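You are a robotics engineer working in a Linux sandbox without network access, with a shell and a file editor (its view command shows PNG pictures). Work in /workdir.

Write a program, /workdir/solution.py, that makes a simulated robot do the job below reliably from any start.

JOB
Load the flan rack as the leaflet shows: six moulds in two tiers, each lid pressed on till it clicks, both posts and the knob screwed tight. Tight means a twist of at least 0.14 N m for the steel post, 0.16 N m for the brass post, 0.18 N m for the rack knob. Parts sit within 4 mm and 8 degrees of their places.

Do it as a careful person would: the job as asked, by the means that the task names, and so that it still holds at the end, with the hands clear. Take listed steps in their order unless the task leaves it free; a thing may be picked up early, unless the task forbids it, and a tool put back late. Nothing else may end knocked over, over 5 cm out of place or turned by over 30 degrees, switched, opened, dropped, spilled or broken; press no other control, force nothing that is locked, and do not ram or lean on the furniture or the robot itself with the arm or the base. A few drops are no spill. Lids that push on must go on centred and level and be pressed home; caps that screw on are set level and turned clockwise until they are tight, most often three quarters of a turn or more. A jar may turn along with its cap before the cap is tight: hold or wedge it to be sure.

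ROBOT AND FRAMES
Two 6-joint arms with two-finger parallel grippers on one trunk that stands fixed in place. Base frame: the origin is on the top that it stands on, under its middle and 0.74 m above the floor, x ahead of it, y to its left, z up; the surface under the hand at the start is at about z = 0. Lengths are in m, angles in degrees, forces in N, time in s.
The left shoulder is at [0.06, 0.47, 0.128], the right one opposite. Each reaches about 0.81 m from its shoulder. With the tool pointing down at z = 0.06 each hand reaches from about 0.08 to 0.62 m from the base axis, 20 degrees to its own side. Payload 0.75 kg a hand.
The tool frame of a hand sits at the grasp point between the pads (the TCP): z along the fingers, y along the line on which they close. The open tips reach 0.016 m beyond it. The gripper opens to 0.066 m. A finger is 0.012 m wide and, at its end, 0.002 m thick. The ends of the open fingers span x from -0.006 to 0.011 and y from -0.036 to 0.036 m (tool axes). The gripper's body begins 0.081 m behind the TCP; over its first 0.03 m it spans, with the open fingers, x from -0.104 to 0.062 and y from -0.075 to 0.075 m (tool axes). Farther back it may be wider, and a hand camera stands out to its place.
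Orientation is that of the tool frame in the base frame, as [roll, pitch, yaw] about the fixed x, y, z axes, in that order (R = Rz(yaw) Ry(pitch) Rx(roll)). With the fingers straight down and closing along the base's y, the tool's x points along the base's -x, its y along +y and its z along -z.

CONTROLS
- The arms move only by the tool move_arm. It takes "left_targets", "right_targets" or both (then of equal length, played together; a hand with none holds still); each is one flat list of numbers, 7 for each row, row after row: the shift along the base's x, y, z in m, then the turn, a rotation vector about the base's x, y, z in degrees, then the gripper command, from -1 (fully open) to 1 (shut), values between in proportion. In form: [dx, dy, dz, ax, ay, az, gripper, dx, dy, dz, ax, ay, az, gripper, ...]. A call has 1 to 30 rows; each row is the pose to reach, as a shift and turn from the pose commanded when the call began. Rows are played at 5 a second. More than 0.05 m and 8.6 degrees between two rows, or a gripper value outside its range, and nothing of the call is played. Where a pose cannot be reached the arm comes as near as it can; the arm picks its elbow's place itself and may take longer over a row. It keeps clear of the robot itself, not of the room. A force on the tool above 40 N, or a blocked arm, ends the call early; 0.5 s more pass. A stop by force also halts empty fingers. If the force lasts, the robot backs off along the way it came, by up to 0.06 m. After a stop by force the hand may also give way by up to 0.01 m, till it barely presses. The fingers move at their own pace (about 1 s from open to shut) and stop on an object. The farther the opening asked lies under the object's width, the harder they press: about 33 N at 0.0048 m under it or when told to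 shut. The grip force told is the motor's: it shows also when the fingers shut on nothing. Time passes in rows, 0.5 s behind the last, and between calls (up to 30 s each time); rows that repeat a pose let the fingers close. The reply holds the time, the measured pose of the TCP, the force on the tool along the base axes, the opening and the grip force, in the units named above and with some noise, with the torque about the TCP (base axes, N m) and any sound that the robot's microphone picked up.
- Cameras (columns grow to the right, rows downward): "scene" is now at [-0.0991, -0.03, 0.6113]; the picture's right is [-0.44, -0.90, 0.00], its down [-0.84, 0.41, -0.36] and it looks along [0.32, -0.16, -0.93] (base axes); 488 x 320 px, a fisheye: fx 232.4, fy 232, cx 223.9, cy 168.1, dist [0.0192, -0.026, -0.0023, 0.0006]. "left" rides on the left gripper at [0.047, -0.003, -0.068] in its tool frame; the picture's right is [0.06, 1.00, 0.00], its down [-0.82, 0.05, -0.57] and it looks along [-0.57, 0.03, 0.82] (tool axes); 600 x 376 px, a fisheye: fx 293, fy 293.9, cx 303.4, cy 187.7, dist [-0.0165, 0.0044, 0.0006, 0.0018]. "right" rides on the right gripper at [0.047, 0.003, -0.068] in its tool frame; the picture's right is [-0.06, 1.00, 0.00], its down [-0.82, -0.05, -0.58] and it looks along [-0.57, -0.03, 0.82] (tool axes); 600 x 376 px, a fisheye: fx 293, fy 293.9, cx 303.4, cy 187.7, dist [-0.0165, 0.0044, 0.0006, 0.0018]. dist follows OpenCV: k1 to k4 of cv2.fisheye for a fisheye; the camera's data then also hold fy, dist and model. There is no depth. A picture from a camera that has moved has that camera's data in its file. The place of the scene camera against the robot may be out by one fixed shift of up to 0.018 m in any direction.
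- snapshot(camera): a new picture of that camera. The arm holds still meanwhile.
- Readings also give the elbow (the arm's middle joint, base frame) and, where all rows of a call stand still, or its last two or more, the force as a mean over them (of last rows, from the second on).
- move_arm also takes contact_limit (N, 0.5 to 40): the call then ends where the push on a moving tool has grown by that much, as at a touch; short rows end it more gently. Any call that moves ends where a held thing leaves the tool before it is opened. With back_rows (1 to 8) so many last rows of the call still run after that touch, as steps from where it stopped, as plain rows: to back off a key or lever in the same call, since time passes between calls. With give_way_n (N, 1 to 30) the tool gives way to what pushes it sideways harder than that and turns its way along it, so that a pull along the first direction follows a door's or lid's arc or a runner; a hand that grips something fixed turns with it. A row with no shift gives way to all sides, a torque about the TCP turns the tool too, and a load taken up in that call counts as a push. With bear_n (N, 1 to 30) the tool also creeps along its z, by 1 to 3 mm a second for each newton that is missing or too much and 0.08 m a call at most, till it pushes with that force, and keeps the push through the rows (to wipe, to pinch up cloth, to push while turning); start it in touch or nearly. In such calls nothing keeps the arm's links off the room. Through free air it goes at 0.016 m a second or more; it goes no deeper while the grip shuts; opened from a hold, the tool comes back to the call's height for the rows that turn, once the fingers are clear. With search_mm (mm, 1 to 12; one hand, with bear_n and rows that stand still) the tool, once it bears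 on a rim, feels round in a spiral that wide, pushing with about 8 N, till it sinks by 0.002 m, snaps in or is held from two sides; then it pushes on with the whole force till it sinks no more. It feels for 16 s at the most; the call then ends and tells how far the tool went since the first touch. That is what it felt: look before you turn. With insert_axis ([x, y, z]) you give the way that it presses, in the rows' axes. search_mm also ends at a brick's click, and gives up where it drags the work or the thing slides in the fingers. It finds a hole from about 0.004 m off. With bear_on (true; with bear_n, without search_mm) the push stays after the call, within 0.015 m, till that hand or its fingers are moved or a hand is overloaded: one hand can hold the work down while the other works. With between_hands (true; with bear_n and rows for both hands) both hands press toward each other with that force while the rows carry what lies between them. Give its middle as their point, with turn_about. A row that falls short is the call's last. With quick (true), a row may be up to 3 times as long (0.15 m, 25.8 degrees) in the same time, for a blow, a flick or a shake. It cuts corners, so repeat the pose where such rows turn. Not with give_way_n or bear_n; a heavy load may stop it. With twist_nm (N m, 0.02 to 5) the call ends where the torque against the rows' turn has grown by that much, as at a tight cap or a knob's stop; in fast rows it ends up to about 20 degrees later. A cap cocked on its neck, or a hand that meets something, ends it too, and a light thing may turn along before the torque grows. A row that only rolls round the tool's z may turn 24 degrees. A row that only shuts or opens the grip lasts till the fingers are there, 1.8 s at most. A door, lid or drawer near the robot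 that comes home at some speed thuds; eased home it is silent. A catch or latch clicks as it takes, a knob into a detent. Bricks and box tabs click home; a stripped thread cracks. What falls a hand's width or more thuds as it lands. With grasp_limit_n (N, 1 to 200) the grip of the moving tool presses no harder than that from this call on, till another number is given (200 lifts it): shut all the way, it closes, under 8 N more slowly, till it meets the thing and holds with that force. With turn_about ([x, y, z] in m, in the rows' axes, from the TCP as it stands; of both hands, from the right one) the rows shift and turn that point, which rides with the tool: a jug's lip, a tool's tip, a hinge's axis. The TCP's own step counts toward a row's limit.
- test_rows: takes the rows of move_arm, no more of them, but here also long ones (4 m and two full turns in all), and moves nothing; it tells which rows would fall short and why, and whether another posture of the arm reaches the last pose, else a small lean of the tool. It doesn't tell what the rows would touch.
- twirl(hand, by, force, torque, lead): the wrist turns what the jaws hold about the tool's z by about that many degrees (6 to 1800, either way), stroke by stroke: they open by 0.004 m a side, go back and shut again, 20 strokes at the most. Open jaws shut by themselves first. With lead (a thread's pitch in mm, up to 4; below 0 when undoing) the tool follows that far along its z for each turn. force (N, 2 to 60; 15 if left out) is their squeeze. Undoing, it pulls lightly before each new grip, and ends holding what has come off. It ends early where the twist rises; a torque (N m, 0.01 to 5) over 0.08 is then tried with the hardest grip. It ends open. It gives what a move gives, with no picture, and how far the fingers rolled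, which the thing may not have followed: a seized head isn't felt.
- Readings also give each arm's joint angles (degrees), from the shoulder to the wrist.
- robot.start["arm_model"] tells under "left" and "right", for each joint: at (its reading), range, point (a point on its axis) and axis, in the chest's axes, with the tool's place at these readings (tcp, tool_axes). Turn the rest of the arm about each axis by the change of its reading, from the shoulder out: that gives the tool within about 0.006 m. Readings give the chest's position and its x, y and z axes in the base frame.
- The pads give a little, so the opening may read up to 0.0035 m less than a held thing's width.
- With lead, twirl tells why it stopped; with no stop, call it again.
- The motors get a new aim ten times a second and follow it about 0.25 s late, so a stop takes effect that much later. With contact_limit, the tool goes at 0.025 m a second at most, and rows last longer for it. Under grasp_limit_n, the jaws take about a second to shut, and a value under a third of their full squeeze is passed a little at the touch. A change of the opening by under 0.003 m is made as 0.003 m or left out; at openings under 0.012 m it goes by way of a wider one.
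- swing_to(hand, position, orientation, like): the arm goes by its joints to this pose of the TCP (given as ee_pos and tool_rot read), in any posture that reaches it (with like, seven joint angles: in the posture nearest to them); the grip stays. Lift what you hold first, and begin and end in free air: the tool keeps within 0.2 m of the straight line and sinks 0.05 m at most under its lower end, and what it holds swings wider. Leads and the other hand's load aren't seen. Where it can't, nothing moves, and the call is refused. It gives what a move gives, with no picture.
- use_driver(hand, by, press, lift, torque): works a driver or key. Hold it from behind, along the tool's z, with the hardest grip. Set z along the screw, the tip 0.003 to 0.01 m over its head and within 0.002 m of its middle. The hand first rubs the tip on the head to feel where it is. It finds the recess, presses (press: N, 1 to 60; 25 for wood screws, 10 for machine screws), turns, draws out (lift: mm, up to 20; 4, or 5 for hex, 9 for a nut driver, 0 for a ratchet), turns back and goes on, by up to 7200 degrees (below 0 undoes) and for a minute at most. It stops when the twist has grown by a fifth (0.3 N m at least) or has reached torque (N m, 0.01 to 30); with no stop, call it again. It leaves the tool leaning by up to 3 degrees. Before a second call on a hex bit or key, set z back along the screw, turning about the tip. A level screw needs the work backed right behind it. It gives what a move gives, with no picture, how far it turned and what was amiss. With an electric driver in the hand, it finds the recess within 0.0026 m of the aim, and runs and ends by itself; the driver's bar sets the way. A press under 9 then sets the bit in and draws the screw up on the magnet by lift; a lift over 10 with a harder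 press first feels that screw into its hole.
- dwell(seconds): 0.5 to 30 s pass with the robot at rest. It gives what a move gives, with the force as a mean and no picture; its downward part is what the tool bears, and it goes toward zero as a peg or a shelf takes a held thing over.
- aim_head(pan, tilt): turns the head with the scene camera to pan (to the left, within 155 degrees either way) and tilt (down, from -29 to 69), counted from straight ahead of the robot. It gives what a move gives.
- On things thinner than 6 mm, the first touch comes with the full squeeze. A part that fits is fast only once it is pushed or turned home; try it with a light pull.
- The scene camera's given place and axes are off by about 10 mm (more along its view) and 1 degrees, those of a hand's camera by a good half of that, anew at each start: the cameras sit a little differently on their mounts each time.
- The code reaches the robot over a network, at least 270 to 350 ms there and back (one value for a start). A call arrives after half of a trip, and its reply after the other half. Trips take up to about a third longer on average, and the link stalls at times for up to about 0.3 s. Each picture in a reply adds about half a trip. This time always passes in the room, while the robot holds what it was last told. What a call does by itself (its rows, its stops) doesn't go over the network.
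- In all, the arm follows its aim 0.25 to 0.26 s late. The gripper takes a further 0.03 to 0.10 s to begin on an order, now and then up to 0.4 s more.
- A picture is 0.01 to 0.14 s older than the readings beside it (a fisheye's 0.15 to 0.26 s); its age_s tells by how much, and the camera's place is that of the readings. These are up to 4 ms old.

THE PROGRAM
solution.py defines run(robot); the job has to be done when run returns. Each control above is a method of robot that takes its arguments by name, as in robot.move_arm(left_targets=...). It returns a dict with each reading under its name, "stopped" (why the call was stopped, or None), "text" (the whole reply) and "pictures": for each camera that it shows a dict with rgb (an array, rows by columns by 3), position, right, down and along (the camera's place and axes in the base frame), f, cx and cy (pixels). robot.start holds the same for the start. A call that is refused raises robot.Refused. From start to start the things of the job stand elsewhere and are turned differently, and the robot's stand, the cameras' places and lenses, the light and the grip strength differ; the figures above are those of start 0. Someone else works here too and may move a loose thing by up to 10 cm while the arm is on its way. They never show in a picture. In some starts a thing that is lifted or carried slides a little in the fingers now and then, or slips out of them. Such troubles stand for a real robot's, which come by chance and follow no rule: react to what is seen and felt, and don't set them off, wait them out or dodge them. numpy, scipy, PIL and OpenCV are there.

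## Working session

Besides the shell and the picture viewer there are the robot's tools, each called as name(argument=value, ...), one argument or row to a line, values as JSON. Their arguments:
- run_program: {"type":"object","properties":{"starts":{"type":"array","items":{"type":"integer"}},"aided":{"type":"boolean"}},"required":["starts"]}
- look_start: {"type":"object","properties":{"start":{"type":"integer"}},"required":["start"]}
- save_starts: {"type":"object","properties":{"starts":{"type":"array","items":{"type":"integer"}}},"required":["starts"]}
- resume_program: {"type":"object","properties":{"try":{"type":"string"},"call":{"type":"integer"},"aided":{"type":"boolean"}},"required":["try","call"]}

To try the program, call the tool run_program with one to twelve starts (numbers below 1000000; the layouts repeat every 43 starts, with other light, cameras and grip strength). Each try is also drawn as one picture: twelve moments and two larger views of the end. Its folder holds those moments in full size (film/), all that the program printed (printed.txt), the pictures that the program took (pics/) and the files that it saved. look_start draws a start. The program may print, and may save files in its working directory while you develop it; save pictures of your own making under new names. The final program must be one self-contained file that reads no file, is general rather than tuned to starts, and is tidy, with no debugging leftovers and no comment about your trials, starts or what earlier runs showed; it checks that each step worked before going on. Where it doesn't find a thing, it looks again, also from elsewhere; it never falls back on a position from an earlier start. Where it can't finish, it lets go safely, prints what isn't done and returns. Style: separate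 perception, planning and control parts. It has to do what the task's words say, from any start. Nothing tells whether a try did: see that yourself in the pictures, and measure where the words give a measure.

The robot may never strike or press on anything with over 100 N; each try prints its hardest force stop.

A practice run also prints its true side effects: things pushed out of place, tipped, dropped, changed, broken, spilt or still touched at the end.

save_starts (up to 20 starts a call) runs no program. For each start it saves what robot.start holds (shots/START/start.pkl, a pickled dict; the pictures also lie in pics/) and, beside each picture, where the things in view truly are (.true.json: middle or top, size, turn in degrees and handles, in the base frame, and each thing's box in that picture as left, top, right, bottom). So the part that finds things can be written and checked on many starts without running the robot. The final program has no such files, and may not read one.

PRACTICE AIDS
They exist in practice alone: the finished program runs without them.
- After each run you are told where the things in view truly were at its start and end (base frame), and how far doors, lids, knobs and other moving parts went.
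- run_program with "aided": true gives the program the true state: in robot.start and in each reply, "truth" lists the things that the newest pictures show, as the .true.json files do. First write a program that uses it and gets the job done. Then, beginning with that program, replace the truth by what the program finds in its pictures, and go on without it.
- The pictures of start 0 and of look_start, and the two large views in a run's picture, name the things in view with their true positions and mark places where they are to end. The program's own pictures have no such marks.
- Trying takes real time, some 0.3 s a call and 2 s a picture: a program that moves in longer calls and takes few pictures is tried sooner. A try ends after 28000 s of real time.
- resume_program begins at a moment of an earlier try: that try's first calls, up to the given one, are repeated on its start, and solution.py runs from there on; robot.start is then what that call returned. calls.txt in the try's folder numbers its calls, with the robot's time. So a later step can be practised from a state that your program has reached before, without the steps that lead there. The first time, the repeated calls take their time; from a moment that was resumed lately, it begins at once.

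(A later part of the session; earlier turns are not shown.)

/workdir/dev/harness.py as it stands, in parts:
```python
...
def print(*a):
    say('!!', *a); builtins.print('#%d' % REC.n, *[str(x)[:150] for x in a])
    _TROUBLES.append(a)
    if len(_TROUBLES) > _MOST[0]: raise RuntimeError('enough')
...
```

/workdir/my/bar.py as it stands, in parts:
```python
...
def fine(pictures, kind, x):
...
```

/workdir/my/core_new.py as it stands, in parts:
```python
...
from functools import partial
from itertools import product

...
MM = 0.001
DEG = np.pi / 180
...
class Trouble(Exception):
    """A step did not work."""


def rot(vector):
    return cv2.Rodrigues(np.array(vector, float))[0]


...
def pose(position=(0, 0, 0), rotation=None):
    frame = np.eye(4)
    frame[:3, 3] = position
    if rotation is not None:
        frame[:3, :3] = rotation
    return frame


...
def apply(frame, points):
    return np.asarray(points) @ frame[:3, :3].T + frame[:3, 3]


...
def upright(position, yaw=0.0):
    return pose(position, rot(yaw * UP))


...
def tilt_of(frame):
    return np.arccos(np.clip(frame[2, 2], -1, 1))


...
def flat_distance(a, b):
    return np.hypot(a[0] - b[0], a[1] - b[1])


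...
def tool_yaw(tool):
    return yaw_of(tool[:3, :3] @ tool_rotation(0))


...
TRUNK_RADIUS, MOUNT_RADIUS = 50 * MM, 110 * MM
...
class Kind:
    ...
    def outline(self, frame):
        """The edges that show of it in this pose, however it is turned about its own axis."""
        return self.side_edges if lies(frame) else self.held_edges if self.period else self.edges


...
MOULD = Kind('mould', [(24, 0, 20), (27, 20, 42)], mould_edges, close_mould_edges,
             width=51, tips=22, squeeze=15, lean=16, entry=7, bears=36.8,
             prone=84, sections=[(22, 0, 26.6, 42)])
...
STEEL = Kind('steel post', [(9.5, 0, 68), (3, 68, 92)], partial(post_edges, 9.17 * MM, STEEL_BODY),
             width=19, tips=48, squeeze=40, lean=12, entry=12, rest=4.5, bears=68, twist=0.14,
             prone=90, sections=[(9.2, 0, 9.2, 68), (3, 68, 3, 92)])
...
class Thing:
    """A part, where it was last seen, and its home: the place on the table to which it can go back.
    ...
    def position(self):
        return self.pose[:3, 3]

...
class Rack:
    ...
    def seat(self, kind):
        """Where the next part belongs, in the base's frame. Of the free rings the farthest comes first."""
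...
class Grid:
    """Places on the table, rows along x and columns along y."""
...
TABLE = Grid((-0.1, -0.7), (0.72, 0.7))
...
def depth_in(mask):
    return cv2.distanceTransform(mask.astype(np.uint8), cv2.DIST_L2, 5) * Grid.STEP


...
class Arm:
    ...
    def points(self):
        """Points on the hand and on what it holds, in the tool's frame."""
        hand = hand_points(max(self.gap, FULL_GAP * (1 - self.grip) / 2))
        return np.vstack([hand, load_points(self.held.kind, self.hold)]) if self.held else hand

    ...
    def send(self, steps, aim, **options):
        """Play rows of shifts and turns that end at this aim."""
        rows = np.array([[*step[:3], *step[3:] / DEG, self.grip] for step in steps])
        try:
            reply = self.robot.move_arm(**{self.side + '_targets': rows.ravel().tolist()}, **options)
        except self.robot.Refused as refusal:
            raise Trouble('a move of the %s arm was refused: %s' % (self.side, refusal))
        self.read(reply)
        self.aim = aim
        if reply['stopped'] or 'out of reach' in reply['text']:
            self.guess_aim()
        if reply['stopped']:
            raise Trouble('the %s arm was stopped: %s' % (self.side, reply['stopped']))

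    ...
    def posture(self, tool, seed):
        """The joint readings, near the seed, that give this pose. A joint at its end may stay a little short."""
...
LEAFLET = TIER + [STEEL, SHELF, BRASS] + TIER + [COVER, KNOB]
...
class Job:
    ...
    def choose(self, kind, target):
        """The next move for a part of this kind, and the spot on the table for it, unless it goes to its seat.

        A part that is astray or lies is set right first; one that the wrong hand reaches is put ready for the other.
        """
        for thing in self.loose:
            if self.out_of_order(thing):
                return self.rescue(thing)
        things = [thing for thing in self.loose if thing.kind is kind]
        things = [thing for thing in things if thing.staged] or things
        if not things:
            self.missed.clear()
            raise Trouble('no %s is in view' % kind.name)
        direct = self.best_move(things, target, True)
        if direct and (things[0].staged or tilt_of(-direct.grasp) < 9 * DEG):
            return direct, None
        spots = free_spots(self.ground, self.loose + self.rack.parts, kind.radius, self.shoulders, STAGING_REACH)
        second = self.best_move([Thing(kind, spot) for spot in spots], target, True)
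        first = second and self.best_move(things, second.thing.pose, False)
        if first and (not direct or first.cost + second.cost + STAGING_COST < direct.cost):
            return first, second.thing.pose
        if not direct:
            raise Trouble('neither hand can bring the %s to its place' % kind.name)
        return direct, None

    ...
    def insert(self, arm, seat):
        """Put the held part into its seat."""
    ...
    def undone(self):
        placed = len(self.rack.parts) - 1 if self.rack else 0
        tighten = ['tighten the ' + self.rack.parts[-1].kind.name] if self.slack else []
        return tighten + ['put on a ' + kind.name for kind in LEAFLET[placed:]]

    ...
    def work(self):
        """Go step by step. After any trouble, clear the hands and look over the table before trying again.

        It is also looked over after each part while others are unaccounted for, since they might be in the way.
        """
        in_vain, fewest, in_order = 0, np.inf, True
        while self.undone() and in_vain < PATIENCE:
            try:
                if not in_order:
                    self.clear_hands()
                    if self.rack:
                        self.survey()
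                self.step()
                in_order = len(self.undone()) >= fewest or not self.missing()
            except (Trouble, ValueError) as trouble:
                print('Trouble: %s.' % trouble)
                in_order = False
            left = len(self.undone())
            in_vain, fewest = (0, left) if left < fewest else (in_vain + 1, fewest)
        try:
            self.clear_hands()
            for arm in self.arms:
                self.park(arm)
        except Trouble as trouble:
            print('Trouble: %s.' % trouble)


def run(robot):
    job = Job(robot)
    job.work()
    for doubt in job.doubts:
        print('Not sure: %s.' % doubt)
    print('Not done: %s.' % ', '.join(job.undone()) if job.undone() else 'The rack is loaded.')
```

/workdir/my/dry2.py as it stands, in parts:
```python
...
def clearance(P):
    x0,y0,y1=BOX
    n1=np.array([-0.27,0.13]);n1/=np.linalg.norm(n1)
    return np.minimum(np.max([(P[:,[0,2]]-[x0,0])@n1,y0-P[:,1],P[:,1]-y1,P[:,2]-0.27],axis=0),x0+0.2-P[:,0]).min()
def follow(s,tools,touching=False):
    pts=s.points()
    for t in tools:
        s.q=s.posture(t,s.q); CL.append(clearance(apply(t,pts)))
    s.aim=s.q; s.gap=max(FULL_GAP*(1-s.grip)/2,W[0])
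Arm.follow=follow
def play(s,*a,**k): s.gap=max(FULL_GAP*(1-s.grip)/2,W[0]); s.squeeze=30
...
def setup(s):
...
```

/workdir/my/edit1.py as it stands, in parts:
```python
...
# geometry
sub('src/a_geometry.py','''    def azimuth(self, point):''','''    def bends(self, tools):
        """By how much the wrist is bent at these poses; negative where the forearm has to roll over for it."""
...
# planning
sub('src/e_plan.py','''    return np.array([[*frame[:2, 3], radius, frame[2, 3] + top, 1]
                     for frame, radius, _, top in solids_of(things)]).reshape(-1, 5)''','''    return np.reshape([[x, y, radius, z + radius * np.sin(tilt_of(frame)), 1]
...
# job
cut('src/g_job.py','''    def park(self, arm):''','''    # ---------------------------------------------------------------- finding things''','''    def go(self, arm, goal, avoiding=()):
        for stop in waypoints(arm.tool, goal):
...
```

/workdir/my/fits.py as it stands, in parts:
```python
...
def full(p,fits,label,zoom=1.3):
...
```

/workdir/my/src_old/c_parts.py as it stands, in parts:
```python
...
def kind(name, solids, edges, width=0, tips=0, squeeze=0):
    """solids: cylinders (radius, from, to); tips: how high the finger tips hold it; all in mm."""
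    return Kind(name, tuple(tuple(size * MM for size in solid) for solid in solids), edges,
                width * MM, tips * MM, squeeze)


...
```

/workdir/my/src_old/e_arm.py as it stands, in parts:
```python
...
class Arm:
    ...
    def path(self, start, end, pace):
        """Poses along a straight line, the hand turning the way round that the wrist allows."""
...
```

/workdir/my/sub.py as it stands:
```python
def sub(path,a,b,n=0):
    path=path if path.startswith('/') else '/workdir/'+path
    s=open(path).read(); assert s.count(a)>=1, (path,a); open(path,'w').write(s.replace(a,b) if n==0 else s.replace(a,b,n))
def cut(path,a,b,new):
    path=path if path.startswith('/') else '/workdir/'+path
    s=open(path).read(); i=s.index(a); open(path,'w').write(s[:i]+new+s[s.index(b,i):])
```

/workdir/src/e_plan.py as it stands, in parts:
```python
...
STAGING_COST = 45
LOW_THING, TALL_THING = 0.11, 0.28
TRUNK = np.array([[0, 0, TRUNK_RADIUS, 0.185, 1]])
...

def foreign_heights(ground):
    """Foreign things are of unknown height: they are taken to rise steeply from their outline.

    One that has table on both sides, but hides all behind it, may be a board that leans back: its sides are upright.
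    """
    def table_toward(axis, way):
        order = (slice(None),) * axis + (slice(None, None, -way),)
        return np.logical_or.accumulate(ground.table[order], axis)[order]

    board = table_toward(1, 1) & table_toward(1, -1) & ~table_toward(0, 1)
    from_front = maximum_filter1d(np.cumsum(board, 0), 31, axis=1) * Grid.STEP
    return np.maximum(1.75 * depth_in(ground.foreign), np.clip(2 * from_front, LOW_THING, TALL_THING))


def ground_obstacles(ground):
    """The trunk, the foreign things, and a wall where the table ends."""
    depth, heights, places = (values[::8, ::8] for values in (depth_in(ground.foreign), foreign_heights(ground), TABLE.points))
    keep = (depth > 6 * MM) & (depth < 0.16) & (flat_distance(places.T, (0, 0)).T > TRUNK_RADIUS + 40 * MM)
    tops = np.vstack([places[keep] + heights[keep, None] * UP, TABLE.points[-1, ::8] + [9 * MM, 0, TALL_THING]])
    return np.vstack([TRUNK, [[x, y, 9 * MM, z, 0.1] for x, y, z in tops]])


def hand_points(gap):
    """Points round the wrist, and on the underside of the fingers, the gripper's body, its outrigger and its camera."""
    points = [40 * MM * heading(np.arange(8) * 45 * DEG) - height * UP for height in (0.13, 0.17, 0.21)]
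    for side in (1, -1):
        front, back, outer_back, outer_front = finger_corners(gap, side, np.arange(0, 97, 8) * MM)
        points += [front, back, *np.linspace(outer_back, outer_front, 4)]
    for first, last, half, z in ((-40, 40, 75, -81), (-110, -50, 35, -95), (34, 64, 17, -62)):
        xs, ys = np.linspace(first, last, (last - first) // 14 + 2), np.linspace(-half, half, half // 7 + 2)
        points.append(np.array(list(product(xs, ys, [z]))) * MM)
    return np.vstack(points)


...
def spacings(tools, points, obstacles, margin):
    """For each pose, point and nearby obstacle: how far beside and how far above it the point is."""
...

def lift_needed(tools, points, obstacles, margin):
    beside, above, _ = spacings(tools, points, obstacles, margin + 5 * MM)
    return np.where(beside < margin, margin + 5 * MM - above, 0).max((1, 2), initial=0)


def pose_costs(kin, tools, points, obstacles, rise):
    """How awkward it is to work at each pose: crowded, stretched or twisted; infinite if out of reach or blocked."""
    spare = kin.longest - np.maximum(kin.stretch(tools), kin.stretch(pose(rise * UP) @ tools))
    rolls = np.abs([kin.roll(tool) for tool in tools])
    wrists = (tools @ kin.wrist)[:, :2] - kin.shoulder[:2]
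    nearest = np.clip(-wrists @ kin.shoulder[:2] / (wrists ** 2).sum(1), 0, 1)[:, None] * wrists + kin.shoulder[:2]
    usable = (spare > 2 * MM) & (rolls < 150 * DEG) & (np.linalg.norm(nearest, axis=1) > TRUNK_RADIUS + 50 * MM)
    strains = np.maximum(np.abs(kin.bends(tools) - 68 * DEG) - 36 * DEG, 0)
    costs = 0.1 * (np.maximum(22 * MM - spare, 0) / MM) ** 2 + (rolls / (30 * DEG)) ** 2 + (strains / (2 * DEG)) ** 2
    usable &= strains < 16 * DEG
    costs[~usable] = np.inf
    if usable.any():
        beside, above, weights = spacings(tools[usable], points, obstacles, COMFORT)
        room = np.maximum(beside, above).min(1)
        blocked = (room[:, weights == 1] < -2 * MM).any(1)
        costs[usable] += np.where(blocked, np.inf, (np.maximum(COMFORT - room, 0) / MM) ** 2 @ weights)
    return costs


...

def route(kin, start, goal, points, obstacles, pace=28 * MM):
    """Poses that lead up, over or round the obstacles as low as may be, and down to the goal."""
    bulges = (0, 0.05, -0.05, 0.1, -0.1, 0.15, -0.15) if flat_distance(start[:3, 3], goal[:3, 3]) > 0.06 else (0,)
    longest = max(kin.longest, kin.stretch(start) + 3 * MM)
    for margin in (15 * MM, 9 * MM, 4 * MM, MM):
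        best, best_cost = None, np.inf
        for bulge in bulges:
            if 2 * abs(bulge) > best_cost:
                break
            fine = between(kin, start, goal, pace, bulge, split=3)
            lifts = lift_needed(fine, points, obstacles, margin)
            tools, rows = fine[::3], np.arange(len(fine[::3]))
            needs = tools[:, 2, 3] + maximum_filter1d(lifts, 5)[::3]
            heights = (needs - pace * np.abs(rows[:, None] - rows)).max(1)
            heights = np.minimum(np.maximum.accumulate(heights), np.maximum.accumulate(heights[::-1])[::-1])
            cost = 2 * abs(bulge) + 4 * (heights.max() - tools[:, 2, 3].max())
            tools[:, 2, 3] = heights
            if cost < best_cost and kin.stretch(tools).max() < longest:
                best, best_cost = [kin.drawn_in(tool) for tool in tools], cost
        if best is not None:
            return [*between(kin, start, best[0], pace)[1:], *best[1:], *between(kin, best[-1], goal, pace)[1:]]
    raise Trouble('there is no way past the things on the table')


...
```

View /tmp/g.png

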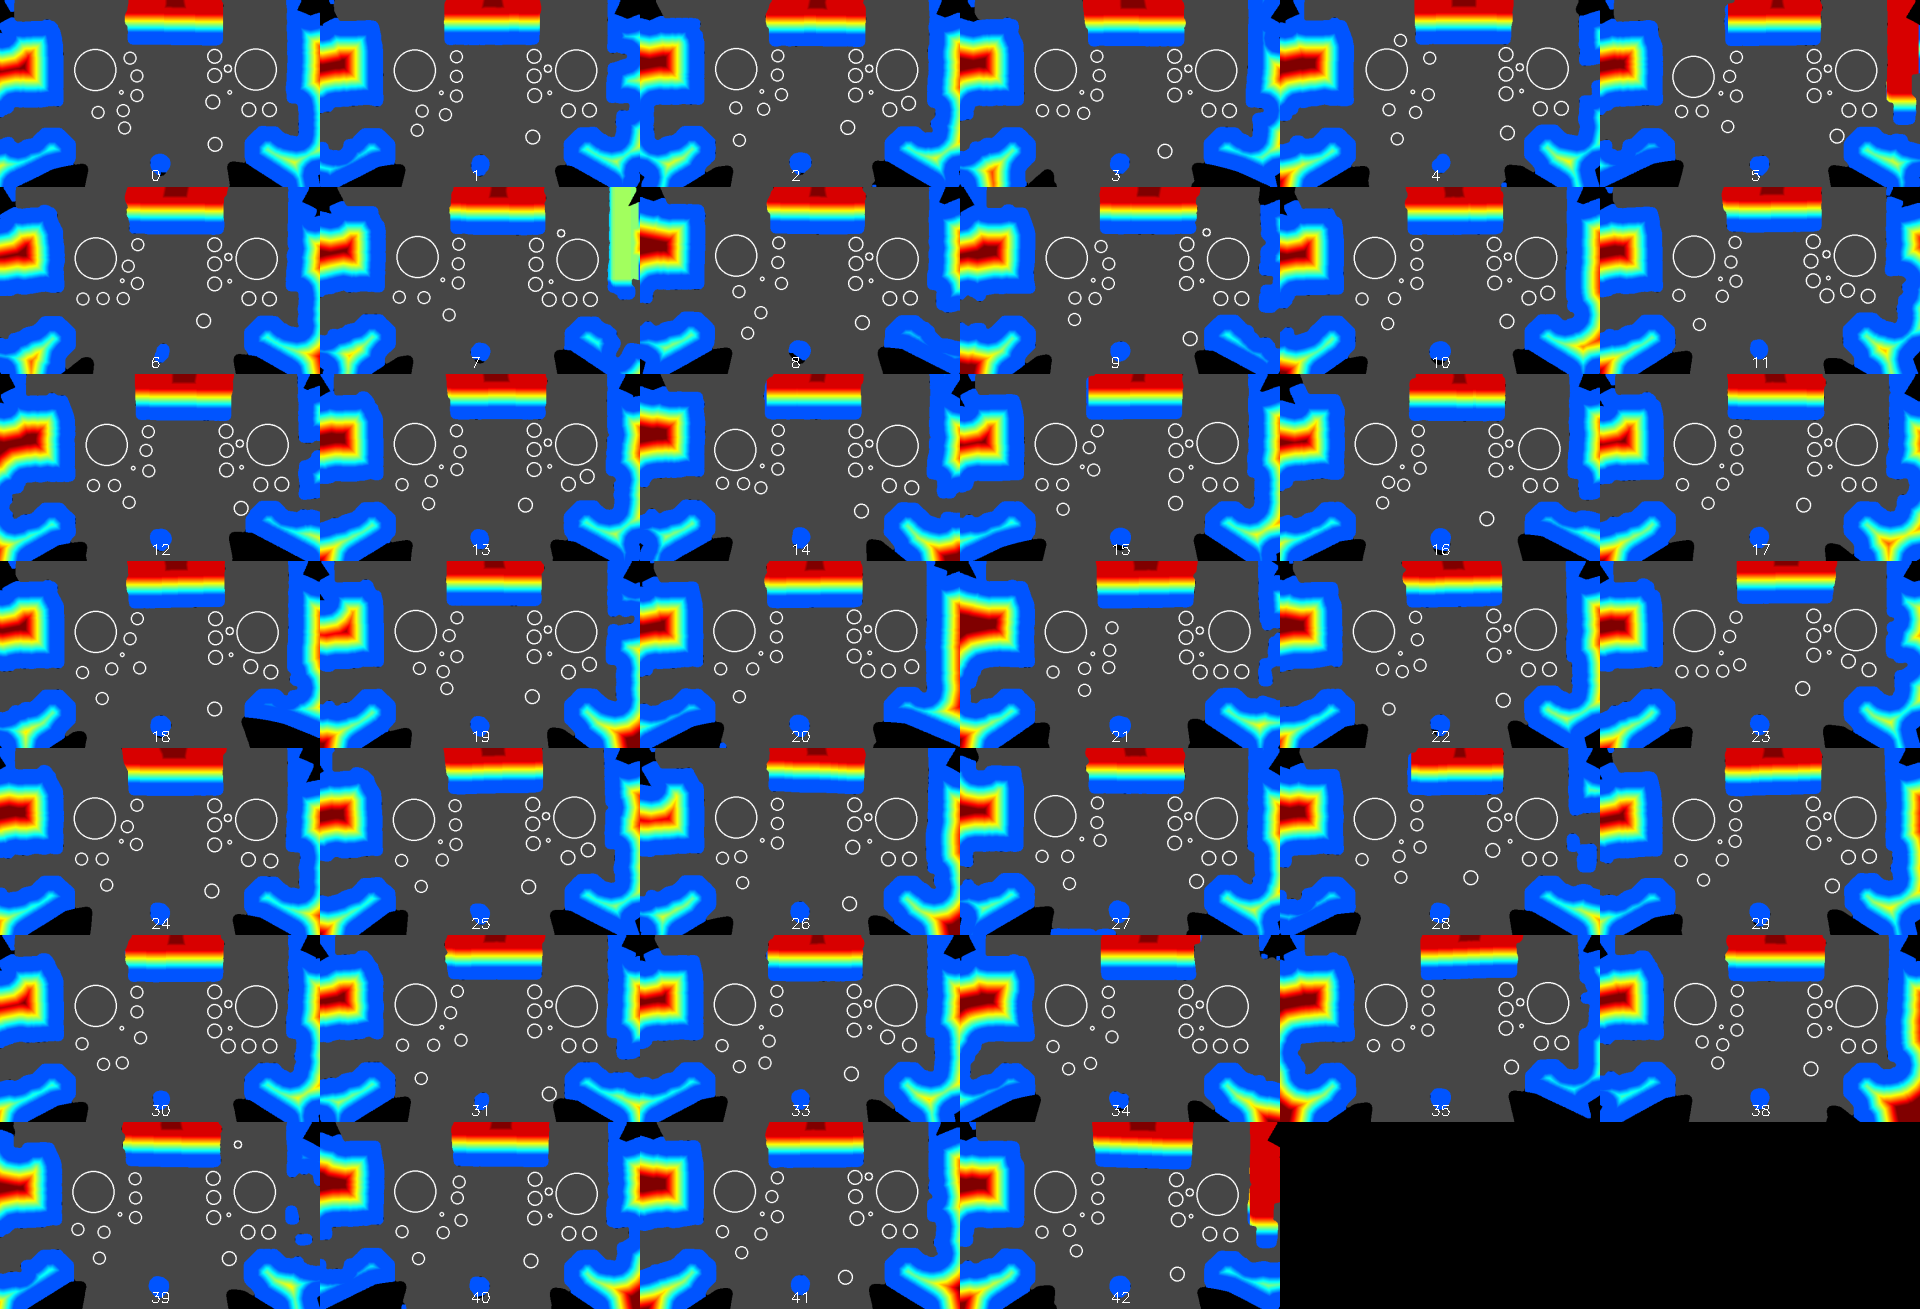

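```bash
cd /workdir; export OMP_NUM_THREADS=1 OPENBLAS_NUM_THREADS=1; python - <<'E'
import sys; sys.path.insert(0,'my')
from sub import *
cut('src/e_plan.py','def foreign_heights','def hand_points','''def foreign_heights(ground):
    """Foreign things are of unknown height: they are taken to rise steeply from their outline.

    One that has table on both sides, but hides all behind it, may be a board that leans back: its sides are upright.
    """
    on_right, on_left, beyond = (np.flip(np.logical_or.accumulate(np.flip(ground.table, flip), axis), flip)
                                 for axis, flip in ((1, ()), (1, 1), (0, 0)))
    from_front = maximum_filter1d(np.cumsum(on_right & on_left & ~beyond, 0), 31, axis=1) * Grid.STEP
    return np.maximum(1.75 * depth_in(ground.foreign), np.clip(2 * from_front, LOW_THING, TALL_THING))


def ground_obstacles(ground):
    """The trunk, cylinders that fill the foreign things out to their outline, and a wall where the table ends."""
    depths, heights, places = (full[::8, ::8] for full in (depth_in(ground.foreign), foreign_heights(ground), TABLE.points))
    keep = (depths > 6 * MM) & (depths < 0.16) & (flat_distance(places.T, (0, 0)).T > TRUNK_RADIUS + 40 * MM)
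    radii = np.maximum(depths * (depths < 22 * MM) + 3 * MM * (heights > LOW_THING), 9 * MM)
    foreign = np.dstack([places[..., :2], radii, heights])[keep]
    wall = [(x + 9 * MM, y, 9 * MM, TALL_THING) for x, y, _ in TABLE.points[-1, ::8]]
    return np.vstack([TRUNK, np.insert(np.vstack([foreign, wall]), 4, 0.1, axis=1)])


''')
E
cat src/[a-g]_*.py > my/core_new.py
cat > my/dry3.py <<'E'
"""One part beside the leaflet."""
import sys; sys.path.insert(0,'/workdir/my')
from dry2 import *
rng=np.random.default_rng(int(sys.argv[2]))
for trial in range(int(sys.argv[3])):
    s=int(rng.integers(0,36)); s=39 if s==32 else s; job=setup(s); x0,y0,y1=BOX
    n=int(rng.choice([16,16,16,14,14,11,11,6,8])); kind=LEAFLET[n]
    for k in LEAFLET[:n]:
        job.rack.parts.append(Thing(k,job.rack.base.pose@job.rack.seat(k))); job.loose.remove(min((t for t in job.loose if t.kind is k),key=lambda t:t.position[0]))
    t=next(t for t in job.loose if t.kind is kind); left=kind in (MOULD,STEEL)
    gap=rng.uniform(kind.radius+0.025,0.13); x=rng.uniform(0.53,0.63)
    t.pose=t.home=upright([x,y1+gap if left else y0-gap,0])
    work(job,'%d %s x %.0f gap %.0f'%(s,kind.name,(x-x0)/MM,gap/MM),n+2)
E
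python my/dry2.py core_new 39 & python my/dry3.py core_new 0 30 > /tmp/c.txt; wait; cat /tmp/c.txt /tmp/a.txt /tmp/b.txt
```

```text
39 [ 522. -269.  151.] cpu 24 least 4 moL*-50/0 moR80/0 moL-50/10 moL-60/25 liR30/76 liR40/76 liR50/76 stL*-50/0 stR80/40 shL-67/56 brR30/0 moL*-70/0 moR80/3 moL-30/25 moL*-60/1 moR80/0 liR100/79 liR-30/88 liR30/108 coR10/5 knR-80/18[4]
30 mould x 20 gap 73 cpu 1 least 20 moL-100/30
2 knob x 103 gap 114 cpu 1 least 6 knR-60/5[6]
18 mould x 68 gap 109 cpu 1 least 26 moL-20/26
20 brass post x 14 gap 112 cpu 0 least 16 brR10/0
14 steel post x 83 gap 38 cpu 1 least 1000 stL*-20/369 TROUBLE there is no way past the things on the table
30 knob x 70 gap 118 cpu 0 least 15 knR10/0
2 knob x 15 gap 79 cpu 0 least 14 knR-70/8
0 knob x 73 gap 101 cpu 1 least 13 knR0/0
9 mould x 116 gap 82 cpu 1 least 1000 TROUBLE neither hand can bring the mould to its place
28 brass post x 81 gap 100 cpu 1 least 8 brR0/0[8]
30 mould x 30 gap 82 cpu 0 least 12 moL-10/26[12]
20 mould x 45 gap 93 cpu 1 least 19 moL-20/37
15 lid x 101 gap 122 cpu 2 least 11 liR-70/84[11]
19 lid x 38 gap 98 cpu 1 least 14 liR10/76
25 mould x 49 gap 78 cpu 1 least 10 moL-110/39[10]
11 brass post x 70 gap 56 cpu 0 least 1000 brR-130/97 TROUBLE there is no way past the things on the table
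1 knob x 85 gap 115 cpu 1 least 14 knR-50/4
11 knob x 14 gap 119 cpu 0 least 19 knR10/0
24 lid x 65 gap 66 cpu 1 least 7 liR-70/99[7]
39 steel post x 13 gap 57 cpu 1 least 9 stL*-80/10[9] stR80/40
20 lid x 23 gap 70 cpu 1 least 12 liR-80/88[12]
22 mould x 79 gap 75 cpu 3 least 20 moL110/72
39 knob x 45 gap 125 cpu 0 least 19 knR10/0
22 knob x 105 gap 97 cpu 1 least -2 knR-60/8[-2]
14 lid x 60 gap 127 cpu 1 least 19 liR10/77
1 lid x 106 gap 102 cpu 2 least 11 liR-90/98[11]
21 brass post x 92 gap 78 cpu 2 least 1 brR-60/19[1]
14 lid x 89 gap 95 cpu 2 least 11 liR-50/81[11]
2 lid x 83 gap 110 cpu 2 least 8 liR40/79[8]
33 brass post x 87 gap 45 cpu 0 least 1000 brR-100/229 TROUBLE there is no way past the things on the table
042_start31 17
042_start33 17
044_start34 17
044_start35 16
044_start36 17
044_start39 17
044_start38 17
044_start40 17
044_start41 17
044_start42 17
044_start75 17
```

```bash
cd /workdir; export OMP_NUM_THREADS=1 OPENBLAS_NUM_THREADS=1; python - <<'E'
import sys; sys.path.insert(0,'my')
from sub import *
cut('src/e_plan.py','def lift_needed','def pose_costs','''def lift_needed(tools, points, obstacles, margin):
    """By how much each pose has to be raised to keep the margin, which may differ from pose to pose."""
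    margin = np.reshape(margin, (-1, 1, 1)).astype(np.float32)
    beside, above, _ = spacings(tools, points, obstacles, margin.max() + 5 * MM)
    return np.where(beside < margin, margin + 5 * MM - above, 0).max((1, 2), initial=0)


''')
sub('src/e_plan.py','''    """Poses that lead up, over or round the obstacles as low as may be, and down to the goal."""
''','''    """Poses that lead up, over or round the obstacles as low as may be, and down to the goal.

    If a wide margin cannot be kept, it is narrowed: near the two ends at first, then all along.
    """
''')
sub('src/e_plan.py','''    for margin in (15 * MM, 9 * MM, 4 * MM, MM):
''','''    for margin, at_ends in combinations_with_replacement((15 * MM, 9 * MM, 4 * MM, MM), 2):
''')
sub('src/e_plan.py','''            lifts = lift_needed(fine, points, obstacles, margin)
''','''            from_ends = np.min([flat_distance(fine[:, :3, 3].T, end[:3, 3]) for end in (start, goal)], axis=0)
            lifts = lift_needed(fine, points, obstacles, np.minimum(at_ends + from_ends / 5, margin))
''')
sub('src/a_geometry.py','from itertools import product','from itertools import combinations_with_replacement, product')
sub('src/g_job.py','''(things[0].staged or tilt_of(-direct.grasp) < 9 * DEG):''','''(things[0].staged or (tilt_of(-direct.grasp) < 9 * DEG and direct.cost < 3 * STAGING_COST)):''')
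sub('my/dry2.py','''        s.q=s.posture(t,s.q); CL.append(clearance(apply(t,pts)))
''','''        s.q=s.posture(t,s.q); CL.append(clearance(apply(t,pts)))
        if VERB and CL[-1]<0.05: print('  ',t[:3,3]/MM,'yaw %.0f cl %.0f maxx %.0f'%(tool_yaw(t)/DEG,CL[-1]/MM,apply(t,pts)[:,0].max()/MM))
''')
sub('my/dry2.py','W=[0];','VERB=[]; W=[0];')
E
cat src/[a-g]_*.py > my/core_new.py
cat > /tmp/k.py <<'E'
import sys; sys.path.insert(0,'/workdir/my')
from dry2 import *
job=setup(39); VERB.append(1)
for k in LEAFLET[:16]:
    job.rack.parts.append(Thing(k,job.rack.base.pose@job.rack.seat(k))); job.loose.remove(min((t for t in job.loose if t.kind is k),key=lambda t:t.position[0]))
work(job,'39')
E
python /tmp/k.py core_new & python my/dry3.py core_new 0 30 > /tmp/c.txt; wait; cat /tmp/c.txt
```

```text
   [ 517. -350.  147.] yaw -57 cl 43 maxx 606
   [ 542. -348.  147.] yaw -63 cl 26 maxx 628
   [ 567. -346.  141.] yaw -69 cl 12 maxx 654
   [ 593. -343.  125.] yaw -74 cl 16 maxx 679
   [ 609. -342.  121.] yaw -78 cl 6 maxx 694
   [ 617. -341.   93.] yaw -79 cl 6 maxx 701
   [ 620. -340.   78.] yaw -80 cl 5 maxx 704
   [ 620. -340.   78.] yaw -80 cl 5 maxx 704
   [ 620. -340.   78.] yaw -80 cl 5 maxx 704
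   [ 620. -342.   51.] yaw -80 cl 7 maxx 704
   [ 620. -342.   51.] yaw -80 cl 7 maxx 704
   [ 620. -342.   46.] yaw -80 cl 7 maxx 701
   [ 620. -342.   37.] yaw -80 cl 7 maxx 701
   [ 620. -342.   32.] yaw -80 cl 7 maxx 701
   [ 620. -342.   30.] yaw -80 cl 7 maxx 701
   [ 620. -342.   29.] yaw -80 cl 7 maxx 701
   [ 620. -342.   36.] yaw -80 cl 7 maxx 701
   [ 620. -342.   44.] yaw -80 cl 7 maxx 701
   [ 620. -342.   48.] yaw -80 cl 7 maxx 701
   [ 620. -342.   50.] yaw -80 cl 7 maxx 701
   [ 620. -342.   51.] yaw -80 cl 7 maxx 701
   [ 620. -342.   53.] yaw -80 cl 7 maxx 701
   [ 594. -345.   81.] yaw -74 cl 10 maxx 677
   [ 567. -347.  109.] yaw -69 cl 14 maxx 652
   [ 542. -350.  116.] yaw -63 cl 23 maxx 627
   [ 517. -351.  116.] yaw -57 cl 40 maxx 606
39 cpu 3 least 5 knR-80/18[5]
30 mould x 20 gap 73 cpu 1 least 20 moL-100/30
2 knob x 103 gap 114 cpu 1 least 10 knR-60/5[10]
18 mould x 68 gap 109 cpu 1 least 26 moL-20/26
20 brass post x 14 gap 112 cpu 0 least 16 brR10/0
14 steel post x 83 gap 38 cpu 1 least 1000 stL*-20/369 TROUBLE there is no way past the things on the table
30 knob x 70 gap 118 cpu 0 least 15 knR10/0
2 knob x 15 gap 79 cpu 0 least 14 knR-70/8
0 knob x 73 gap 101 cpu 1 least 13 knR0/0
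9 mould x 116 gap 82 cpu 1 least 1000 TROUBLE neither hand can bring the mould to its place
28 brass post x 81 gap 100 cpu 1 least 9 brR0/0[9]
30 mould x 30 gap 82 cpu 0 least 12 moL-10/26[12]
20 mould x 45 gap 93 cpu 1 least 19 moL-20/37
15 lid x 101 gap 122 cpu 2 least 11 liR-70/84[11]
19 lid x 38 gap 98 cpu 1 least 14 liR10/76
25 mould x 49 gap 78 cpu 1 least 10 moL-110/39[10]
11 brass post x 70 gap 56 cpu 0 least 1000 brR-130/97 TROUBLE there is no way past the things on the table
1 knob x 85 gap 115 cpu 1 least 15 knR-50/4
11 knob x 14 gap 119 cpu 0 least 19 knR10/0
24 lid x 65 gap 66 cpu 1 least 7 liR-70/99[7]
39 steel post x 13 gap 57 cpu 1 least 9 stL*-80/10[9] stR80/40
20 lid x 23 gap 70 cpu 1 least 12 liR-80/88[12]
22 mould x 79 gap 75 cpu 3 least 20 moL110/72
39 knob x 45 gap 125 cpu 0 least 19 knR10/0
22 knob x 105 gap 97 cpu 1 least 6 knR-60/8[6]
14 lid x 60 gap 127 cpu 1 least 19 liR10/77
1 lid x 106 gap 102 cpu 2 least 16 liR-90/98
21 brass post x 92 gap 78 cpu 2 least 6 brR-60/19[6]
14 lid x 89 gap 95 cpu 3 least 10 liR-50/81[10]
2 lid x 83 gap 110 cpu 3 least 8 liR40/79[8]
33 brass post x 87 gap 45 cpu 2 least -3 brR*-120/110[-3] brR80/0
```

```bash
cd /workdir; export OMP_NUM_THREADS=1 OPENBLAS_NUM_THREADS=1; python - <<'E'
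import sys; sys.path.insert(0,'my')
from sub import *
sub('src/e_plan.py','def route(kin, start, goal, points, obstacles, pace=28 * MM):','def route(kin, start, goal, points, obstacles):')
sub('src/e_plan.py','''    If a wide margin cannot be kept, it is narrowed: near the two ends at first, then all along.
''','''    If a wide margin cannot be kept, it is narrowed, near the two ends at first, and the hand goes more slowly.
''')
sub('src/e_plan.py','''        best, best_cost = None, np.inf
        for bulge''','''        best, best_cost, pace = None, np.inf, np.interp(at_ends, [4 * MM, 15 * MM], [10 * MM, 28 * MM])
        for bulge''')
sub('src/a_geometry.py','''    """A step did not work."""
''','''    """A step did not work."""


class Knock(Trouble):
    """An arm has run into something."""
''')
sub('src/f_arm.py','''            raise Trouble('the %s arm was stopped: %s' % (self.side, reply['stopped']))''','''            sort = Knock if 'force' in str(reply['stopped']) else Trouble
            raise sort('the %s arm was stopped: %s' % (self.side, reply['stopped']))''')
sub('src/g_job.py','''                print('Trouble: %s.' % trouble)
                in_order = False
''','''                print('Trouble: %s.' % trouble)
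                in_order = False
                if isinstance(trouble, Knock):
                    self.doubts.append('a knock may have shaken parts out of their places')
''')
sub('src/g_job.py','''    print('Not done: %s.' % ', '.join(job.undone()) if job.undone() else 'The rack is loaded.')''','''    if job.undone():
        print('Not done: %s.' % ', '.join(job.undone()))
    else:
        print('All parts have been put on.' if job.doubts else 'The rack is loaded.')''')
E
grep -n "route(" src/*.py; cat src/[a-g]_*.py > my/core_new.py; cat /tmp/a.txt | tail -1; ls my/lay | wc -l; grep -h -o "was stopped: .\{0,110\}" runs/*/printed.txt | sed 's/[0-9]\+/N/g' | sort | uniq -c
python my/dry2.py core_new $(seq 0 2 42) > /tmp/c.txt 2>&1 & python my/dry2.py core_new $(seq 1 2 41) > /tmp/d.txt 2>&1 & sleep 200; cat /tmp/c.txt /tmp/d.txt
```

```text
src/e_plan.py:228:def route(kin, start, goal, points, obstacles):
src/g_job.py:32:            arm.follow(route(arm.kin, arm.tool, stop, arm.points(), np.vstack([self.obstacles(), *avoiding])))
044_start37 17
43
      2 was stopped: stopped in row N (left hand): the force on the tool passed its limit at N N (the readings are from after the 
      3 was stopped: stopped in row N (left hand): the held thing left the tool; the commanded pose is now the measured one.
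      1 was stopped: stopped in row N (right hand): the force on the tool passed its limit at N N (the readings are from after t
      2 was stopped: stopped in row N (right hand): the force on the tool passed its limit at N N (the readings are from after th
     23 was stopped: stopped in row N (right hand): the force on the tool passed its limit at N N (the readings are from after the
     12 was stopped: stopped in row N (right hand): the held thing left the tool; the commanded pose is now the measured one.
0 [ 522. -278.  142.] cpu 19 least 15 moL*-50/0 moR80/0 moL-50/0 moL-40/42 liR50/76 liR80/76 liR20/76 stL*-50/0 stR80/38 shL8/50 brR30/0 moL*-40/0 moR80/1 moL-70/6 moL*-40/4 moR80/0 liR40/76 liR20/78 liR0/105 coR10/5 knR30/0
2 [ 518. -286.  134.] cpu 20 least 20 moL-60/36 moL-50/0 moR70/36 liR70/76 liR20/76 liR30/76 stL*-50/0 stR80/37 shL-8/30 brR30/0 moL*-80/0 moR80/0 moL*-50/0 moR80/0 moL0/35 liR40/76 liR-50/78 liR30/114 coR-1/5 knR20/0
4 [ 526. -313.  107.] cpu 20 least 10 moR60/12 moR70/34 moL*-80/0 moR80/0 liR30/76 liR70/76 liR50/76 stL*-50/0 stR80/41 shL*-37/37 shR98/5 brR20/0 moL*-50/0 moR80/2 moL*-100/14[10] moR80/2 moL*-20/25 moR80/1 liR40/78 liR-70/99 liR30/106 coR-10/5 knR20/0
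6 [ 512. -285.  135.] cpu 20 least 16 moL*-40/0 moR80/0 moL-50/0 moL*-50/0 moR80/0 liR40/76 liR80/76 liR30/76 stL*-50/0 stR80/38 shL8/55 brR30/0 moL*-30/0 moR80/1 moL-60/13 moL*-20/25 moR80/0 liR40/76 liR-30/83 liR0/101 coR9/5 knR30/0
8 [ 514. -287.  133.] cpu 18 least 12 moR70/31 moL-70/0 moL-50/37 liR70/76 liR20/76 liR30/76 stL*-50/0 stR80/38 shL21/52 brR30/0 moL*-90/0 moR80/2 moL-50/10 moL*-30/33 moR80/0 liR-30/78 liR10/77 liR30/107 coR9/5 knR30/0
10 [ 512. -278.  142.] cpu 18 least 15 moL-50/29 moL*-60/0 moR80/0 moL-60/0 liR70/76 liR40/76 liR20/76 stL*-50/0 stR80/38 shL-22/41 brR30/0 moL*-80/0 moR80/0 moL*-30/0 moR80/0 moL-20/25 liR60/76 liR50/80 liR0/102 coR10/5 knR30/0
12 [ 516. -314.  106.] cpu 19 least 14 moR70/8 moL-50/2 moR80/39 liR30/76 liR50/76 liR40/77 stL*-60/0 stR80/37 shL-7/66 brR20/0 moL*-60/0 moR80/0 moL-30/25 moL*-20/25 moR80/0 liR-70/96 liR30/103 liR90/157 coR0/4 knR20/0
14 [ 520. -269.  151.] cpu 22 least 13 moL*-50/0 moR70/0 moL-60/4 moL*-50/0 moR70/0 liR70/76 liR20/76 liR30/76 stL*-50/0 stR70/37 shL*-22/12 shR67/5 brR30/0 moL*-60/0 moR80/8 moL*-40/0 moR80/0 moL-20/25 liR30/88 liR-30/96 liR40/98 coR9/5 knR30/1
16 [ 514. -285.  135.] cpu 16 least 12 moR60/37 moL-50/4 moL-70/13 liR20/76 liR30/76 liR80/76 stL*-50/0 stR80/41 shL-67/50 brR30/0 moL*-70/0 moR80/2 moL-50/24 moL-30/38 liR30/77 liR-30/79 liR30/107 coR7/5 knR30/0
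18 [ 516. -284.  136.] cpu 13 least 15 moR70/24 moL-50/0 moL-80/3 liR20/76 liR90/76 liR40/76 stL*-50/0 stR80/41 shL-67/36 brR30/0 moL*-50/0 moR80/2 moL-30/8 moL-20/27 liR40/76 liR20/101 liR-60/113 coR10/5 knR20/0
1 [ 524. -263.  157.] cpu 18 least 18 moL-50/14 moL*-50/0 moR80/0 moL-60/12 liR80/76 liR40/76 liR30/76 stL*-50/0 stR80/41 shL-37/53 brR30/0 moL-60/36 moL*-70/0 moR80/1 moL-20/30 liR30/78 liR-20/77 liR30/104 coR-0/5 knR30/0
3 [ 518. -282.  138.] cpu 22 least 11 moR70/48 moL*-50/0 moR70/0 moL-50/12 liR90/88 liR20/76 liR40/76 stL*-50/0 stR70/39 shL*-22/1 shR37/6 brR30/1 moL*-60/0 moR80/47 moL*-40/0 moR80/0 moL0/36 liR40/111 liR-30/80 liR20/111[11] coR10/8 knR30/12
5 [ 520. -268.  152.] cpu 17 least 14 moL-50/0 moL*-70/0 moR80/0 moL-60/0 liR20/76 liR40/76 liR50/76 stL*-50/0 stR80/41 shL-50/30 brR30/0 moL-40/4 moL*-50/0 moR80/1 moL-20/26 liR20/80 liR30/106 liR90/149 coR0/5 knR30/0
7 [ 510. -289.  131.] cpu 17 least 11 moR80/39 moL-50/0 moL-60/19 liR20/76 liR40/76 liR30/76 stL*-50/0 stR80/39 shL7/29 brR30/0 moL*-50/0 moR80/2 moL-70/1 moL-30/58 liR40/77 liR20/77 liR20/108[11] coR-1/5 knR100/8
9 [ 514. -334.   86.] cpu 18 least 6 moR60/12 moR70/36 moL-60/35 liR30/76 liR50/76 liR40/77 stL*-50/0 stR80/40 shL-52/66 brR20/0 moL-70/38 moR60/39 moL*-40/0 moR80/3 liR-60/103 liR90/106 liR30/107 coR-0/4 knR90/58[6]
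11 [ 522. -274.  146.] cpu 19 least 17 moL*-70/0 moR80/0 moL-40/0 moL-60/26 liR20/76 liR40/76 liR40/76 stL*-50/0 stR80/38 shL8/43 brR30/0 moL*-60/0 moR80/2 moL-60/1 moL-40/66 liR40/77 liR-30/80 liR20/112 coR10/5 knR30/0
13 [ 522. -290.  130.] cpu 16 least 15 moL*-70/0 moR80/0 moL-50/10 moL-60/16 liR70/76 liR40/76 liR20/76 stL*-50/0 stR80/41 shL-52/54 brR30/0 moL*-50/0 moR80/2 moL-30/25 moL-40/38 liR10/78 liR-20/85 liR20/113 coR10/5 knR30/0
15 [ 522. -273.  147.] cpu 15 least 22 moL-50/0 moL*-70/0 moR80/0 moL-40/0 liR70/76 liR20/76 liR30/76 stL*-70/1 stR80/41 shL-53/36 brR30/0 moL-60/13 moL*-30/0 moR80/1 moL-20/25 liR-20/76 liR30/76 liR0/101 coR-2/5 knR30/0
17 [ 518. -281.  139.] cpu 17 least 11 moL-70/14 moL*-40/0 moR80/0 moL-60/12 liR70/76 liR20/76 liR40/76 stL*-50/0 stR80/41 shL-37/53 brR30/0 moL-60/36 moL*-40/0 moR80/1 moL-30/30 liR-30/77 liR30/78 liR20/110[11] coR-1/5 knR30/0
19 [ 524. -273.  147.] cpu 16 least 20 moL*-50/0 moR80/0 moL-60/7 moL-50/18 liR30/76 liR40/76 liR80/76 stL*-50/0 stR80/41 shL-52/54 brR30/0 moL*-30/1 moR80/2 moL-70/24 moL-30/40 liR-40/78 liR-60/101 liR30/102 coR10/5 knR30/0
21 [ 514. -323.   97.] cpu 17 least 17 moR40/1 moR60/15 moL*-60/0 moR80/0 liR30/76 liR30/76 liR50/76 stL*-50/0 stR80/40 shL-68/90 brR20/0 moL*-70/0 moR80/3 moL*-50/0 moR80/1 moR50/49 liR40/79 liR0/101 liR-60/104 coR6/5 knR20/0
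```

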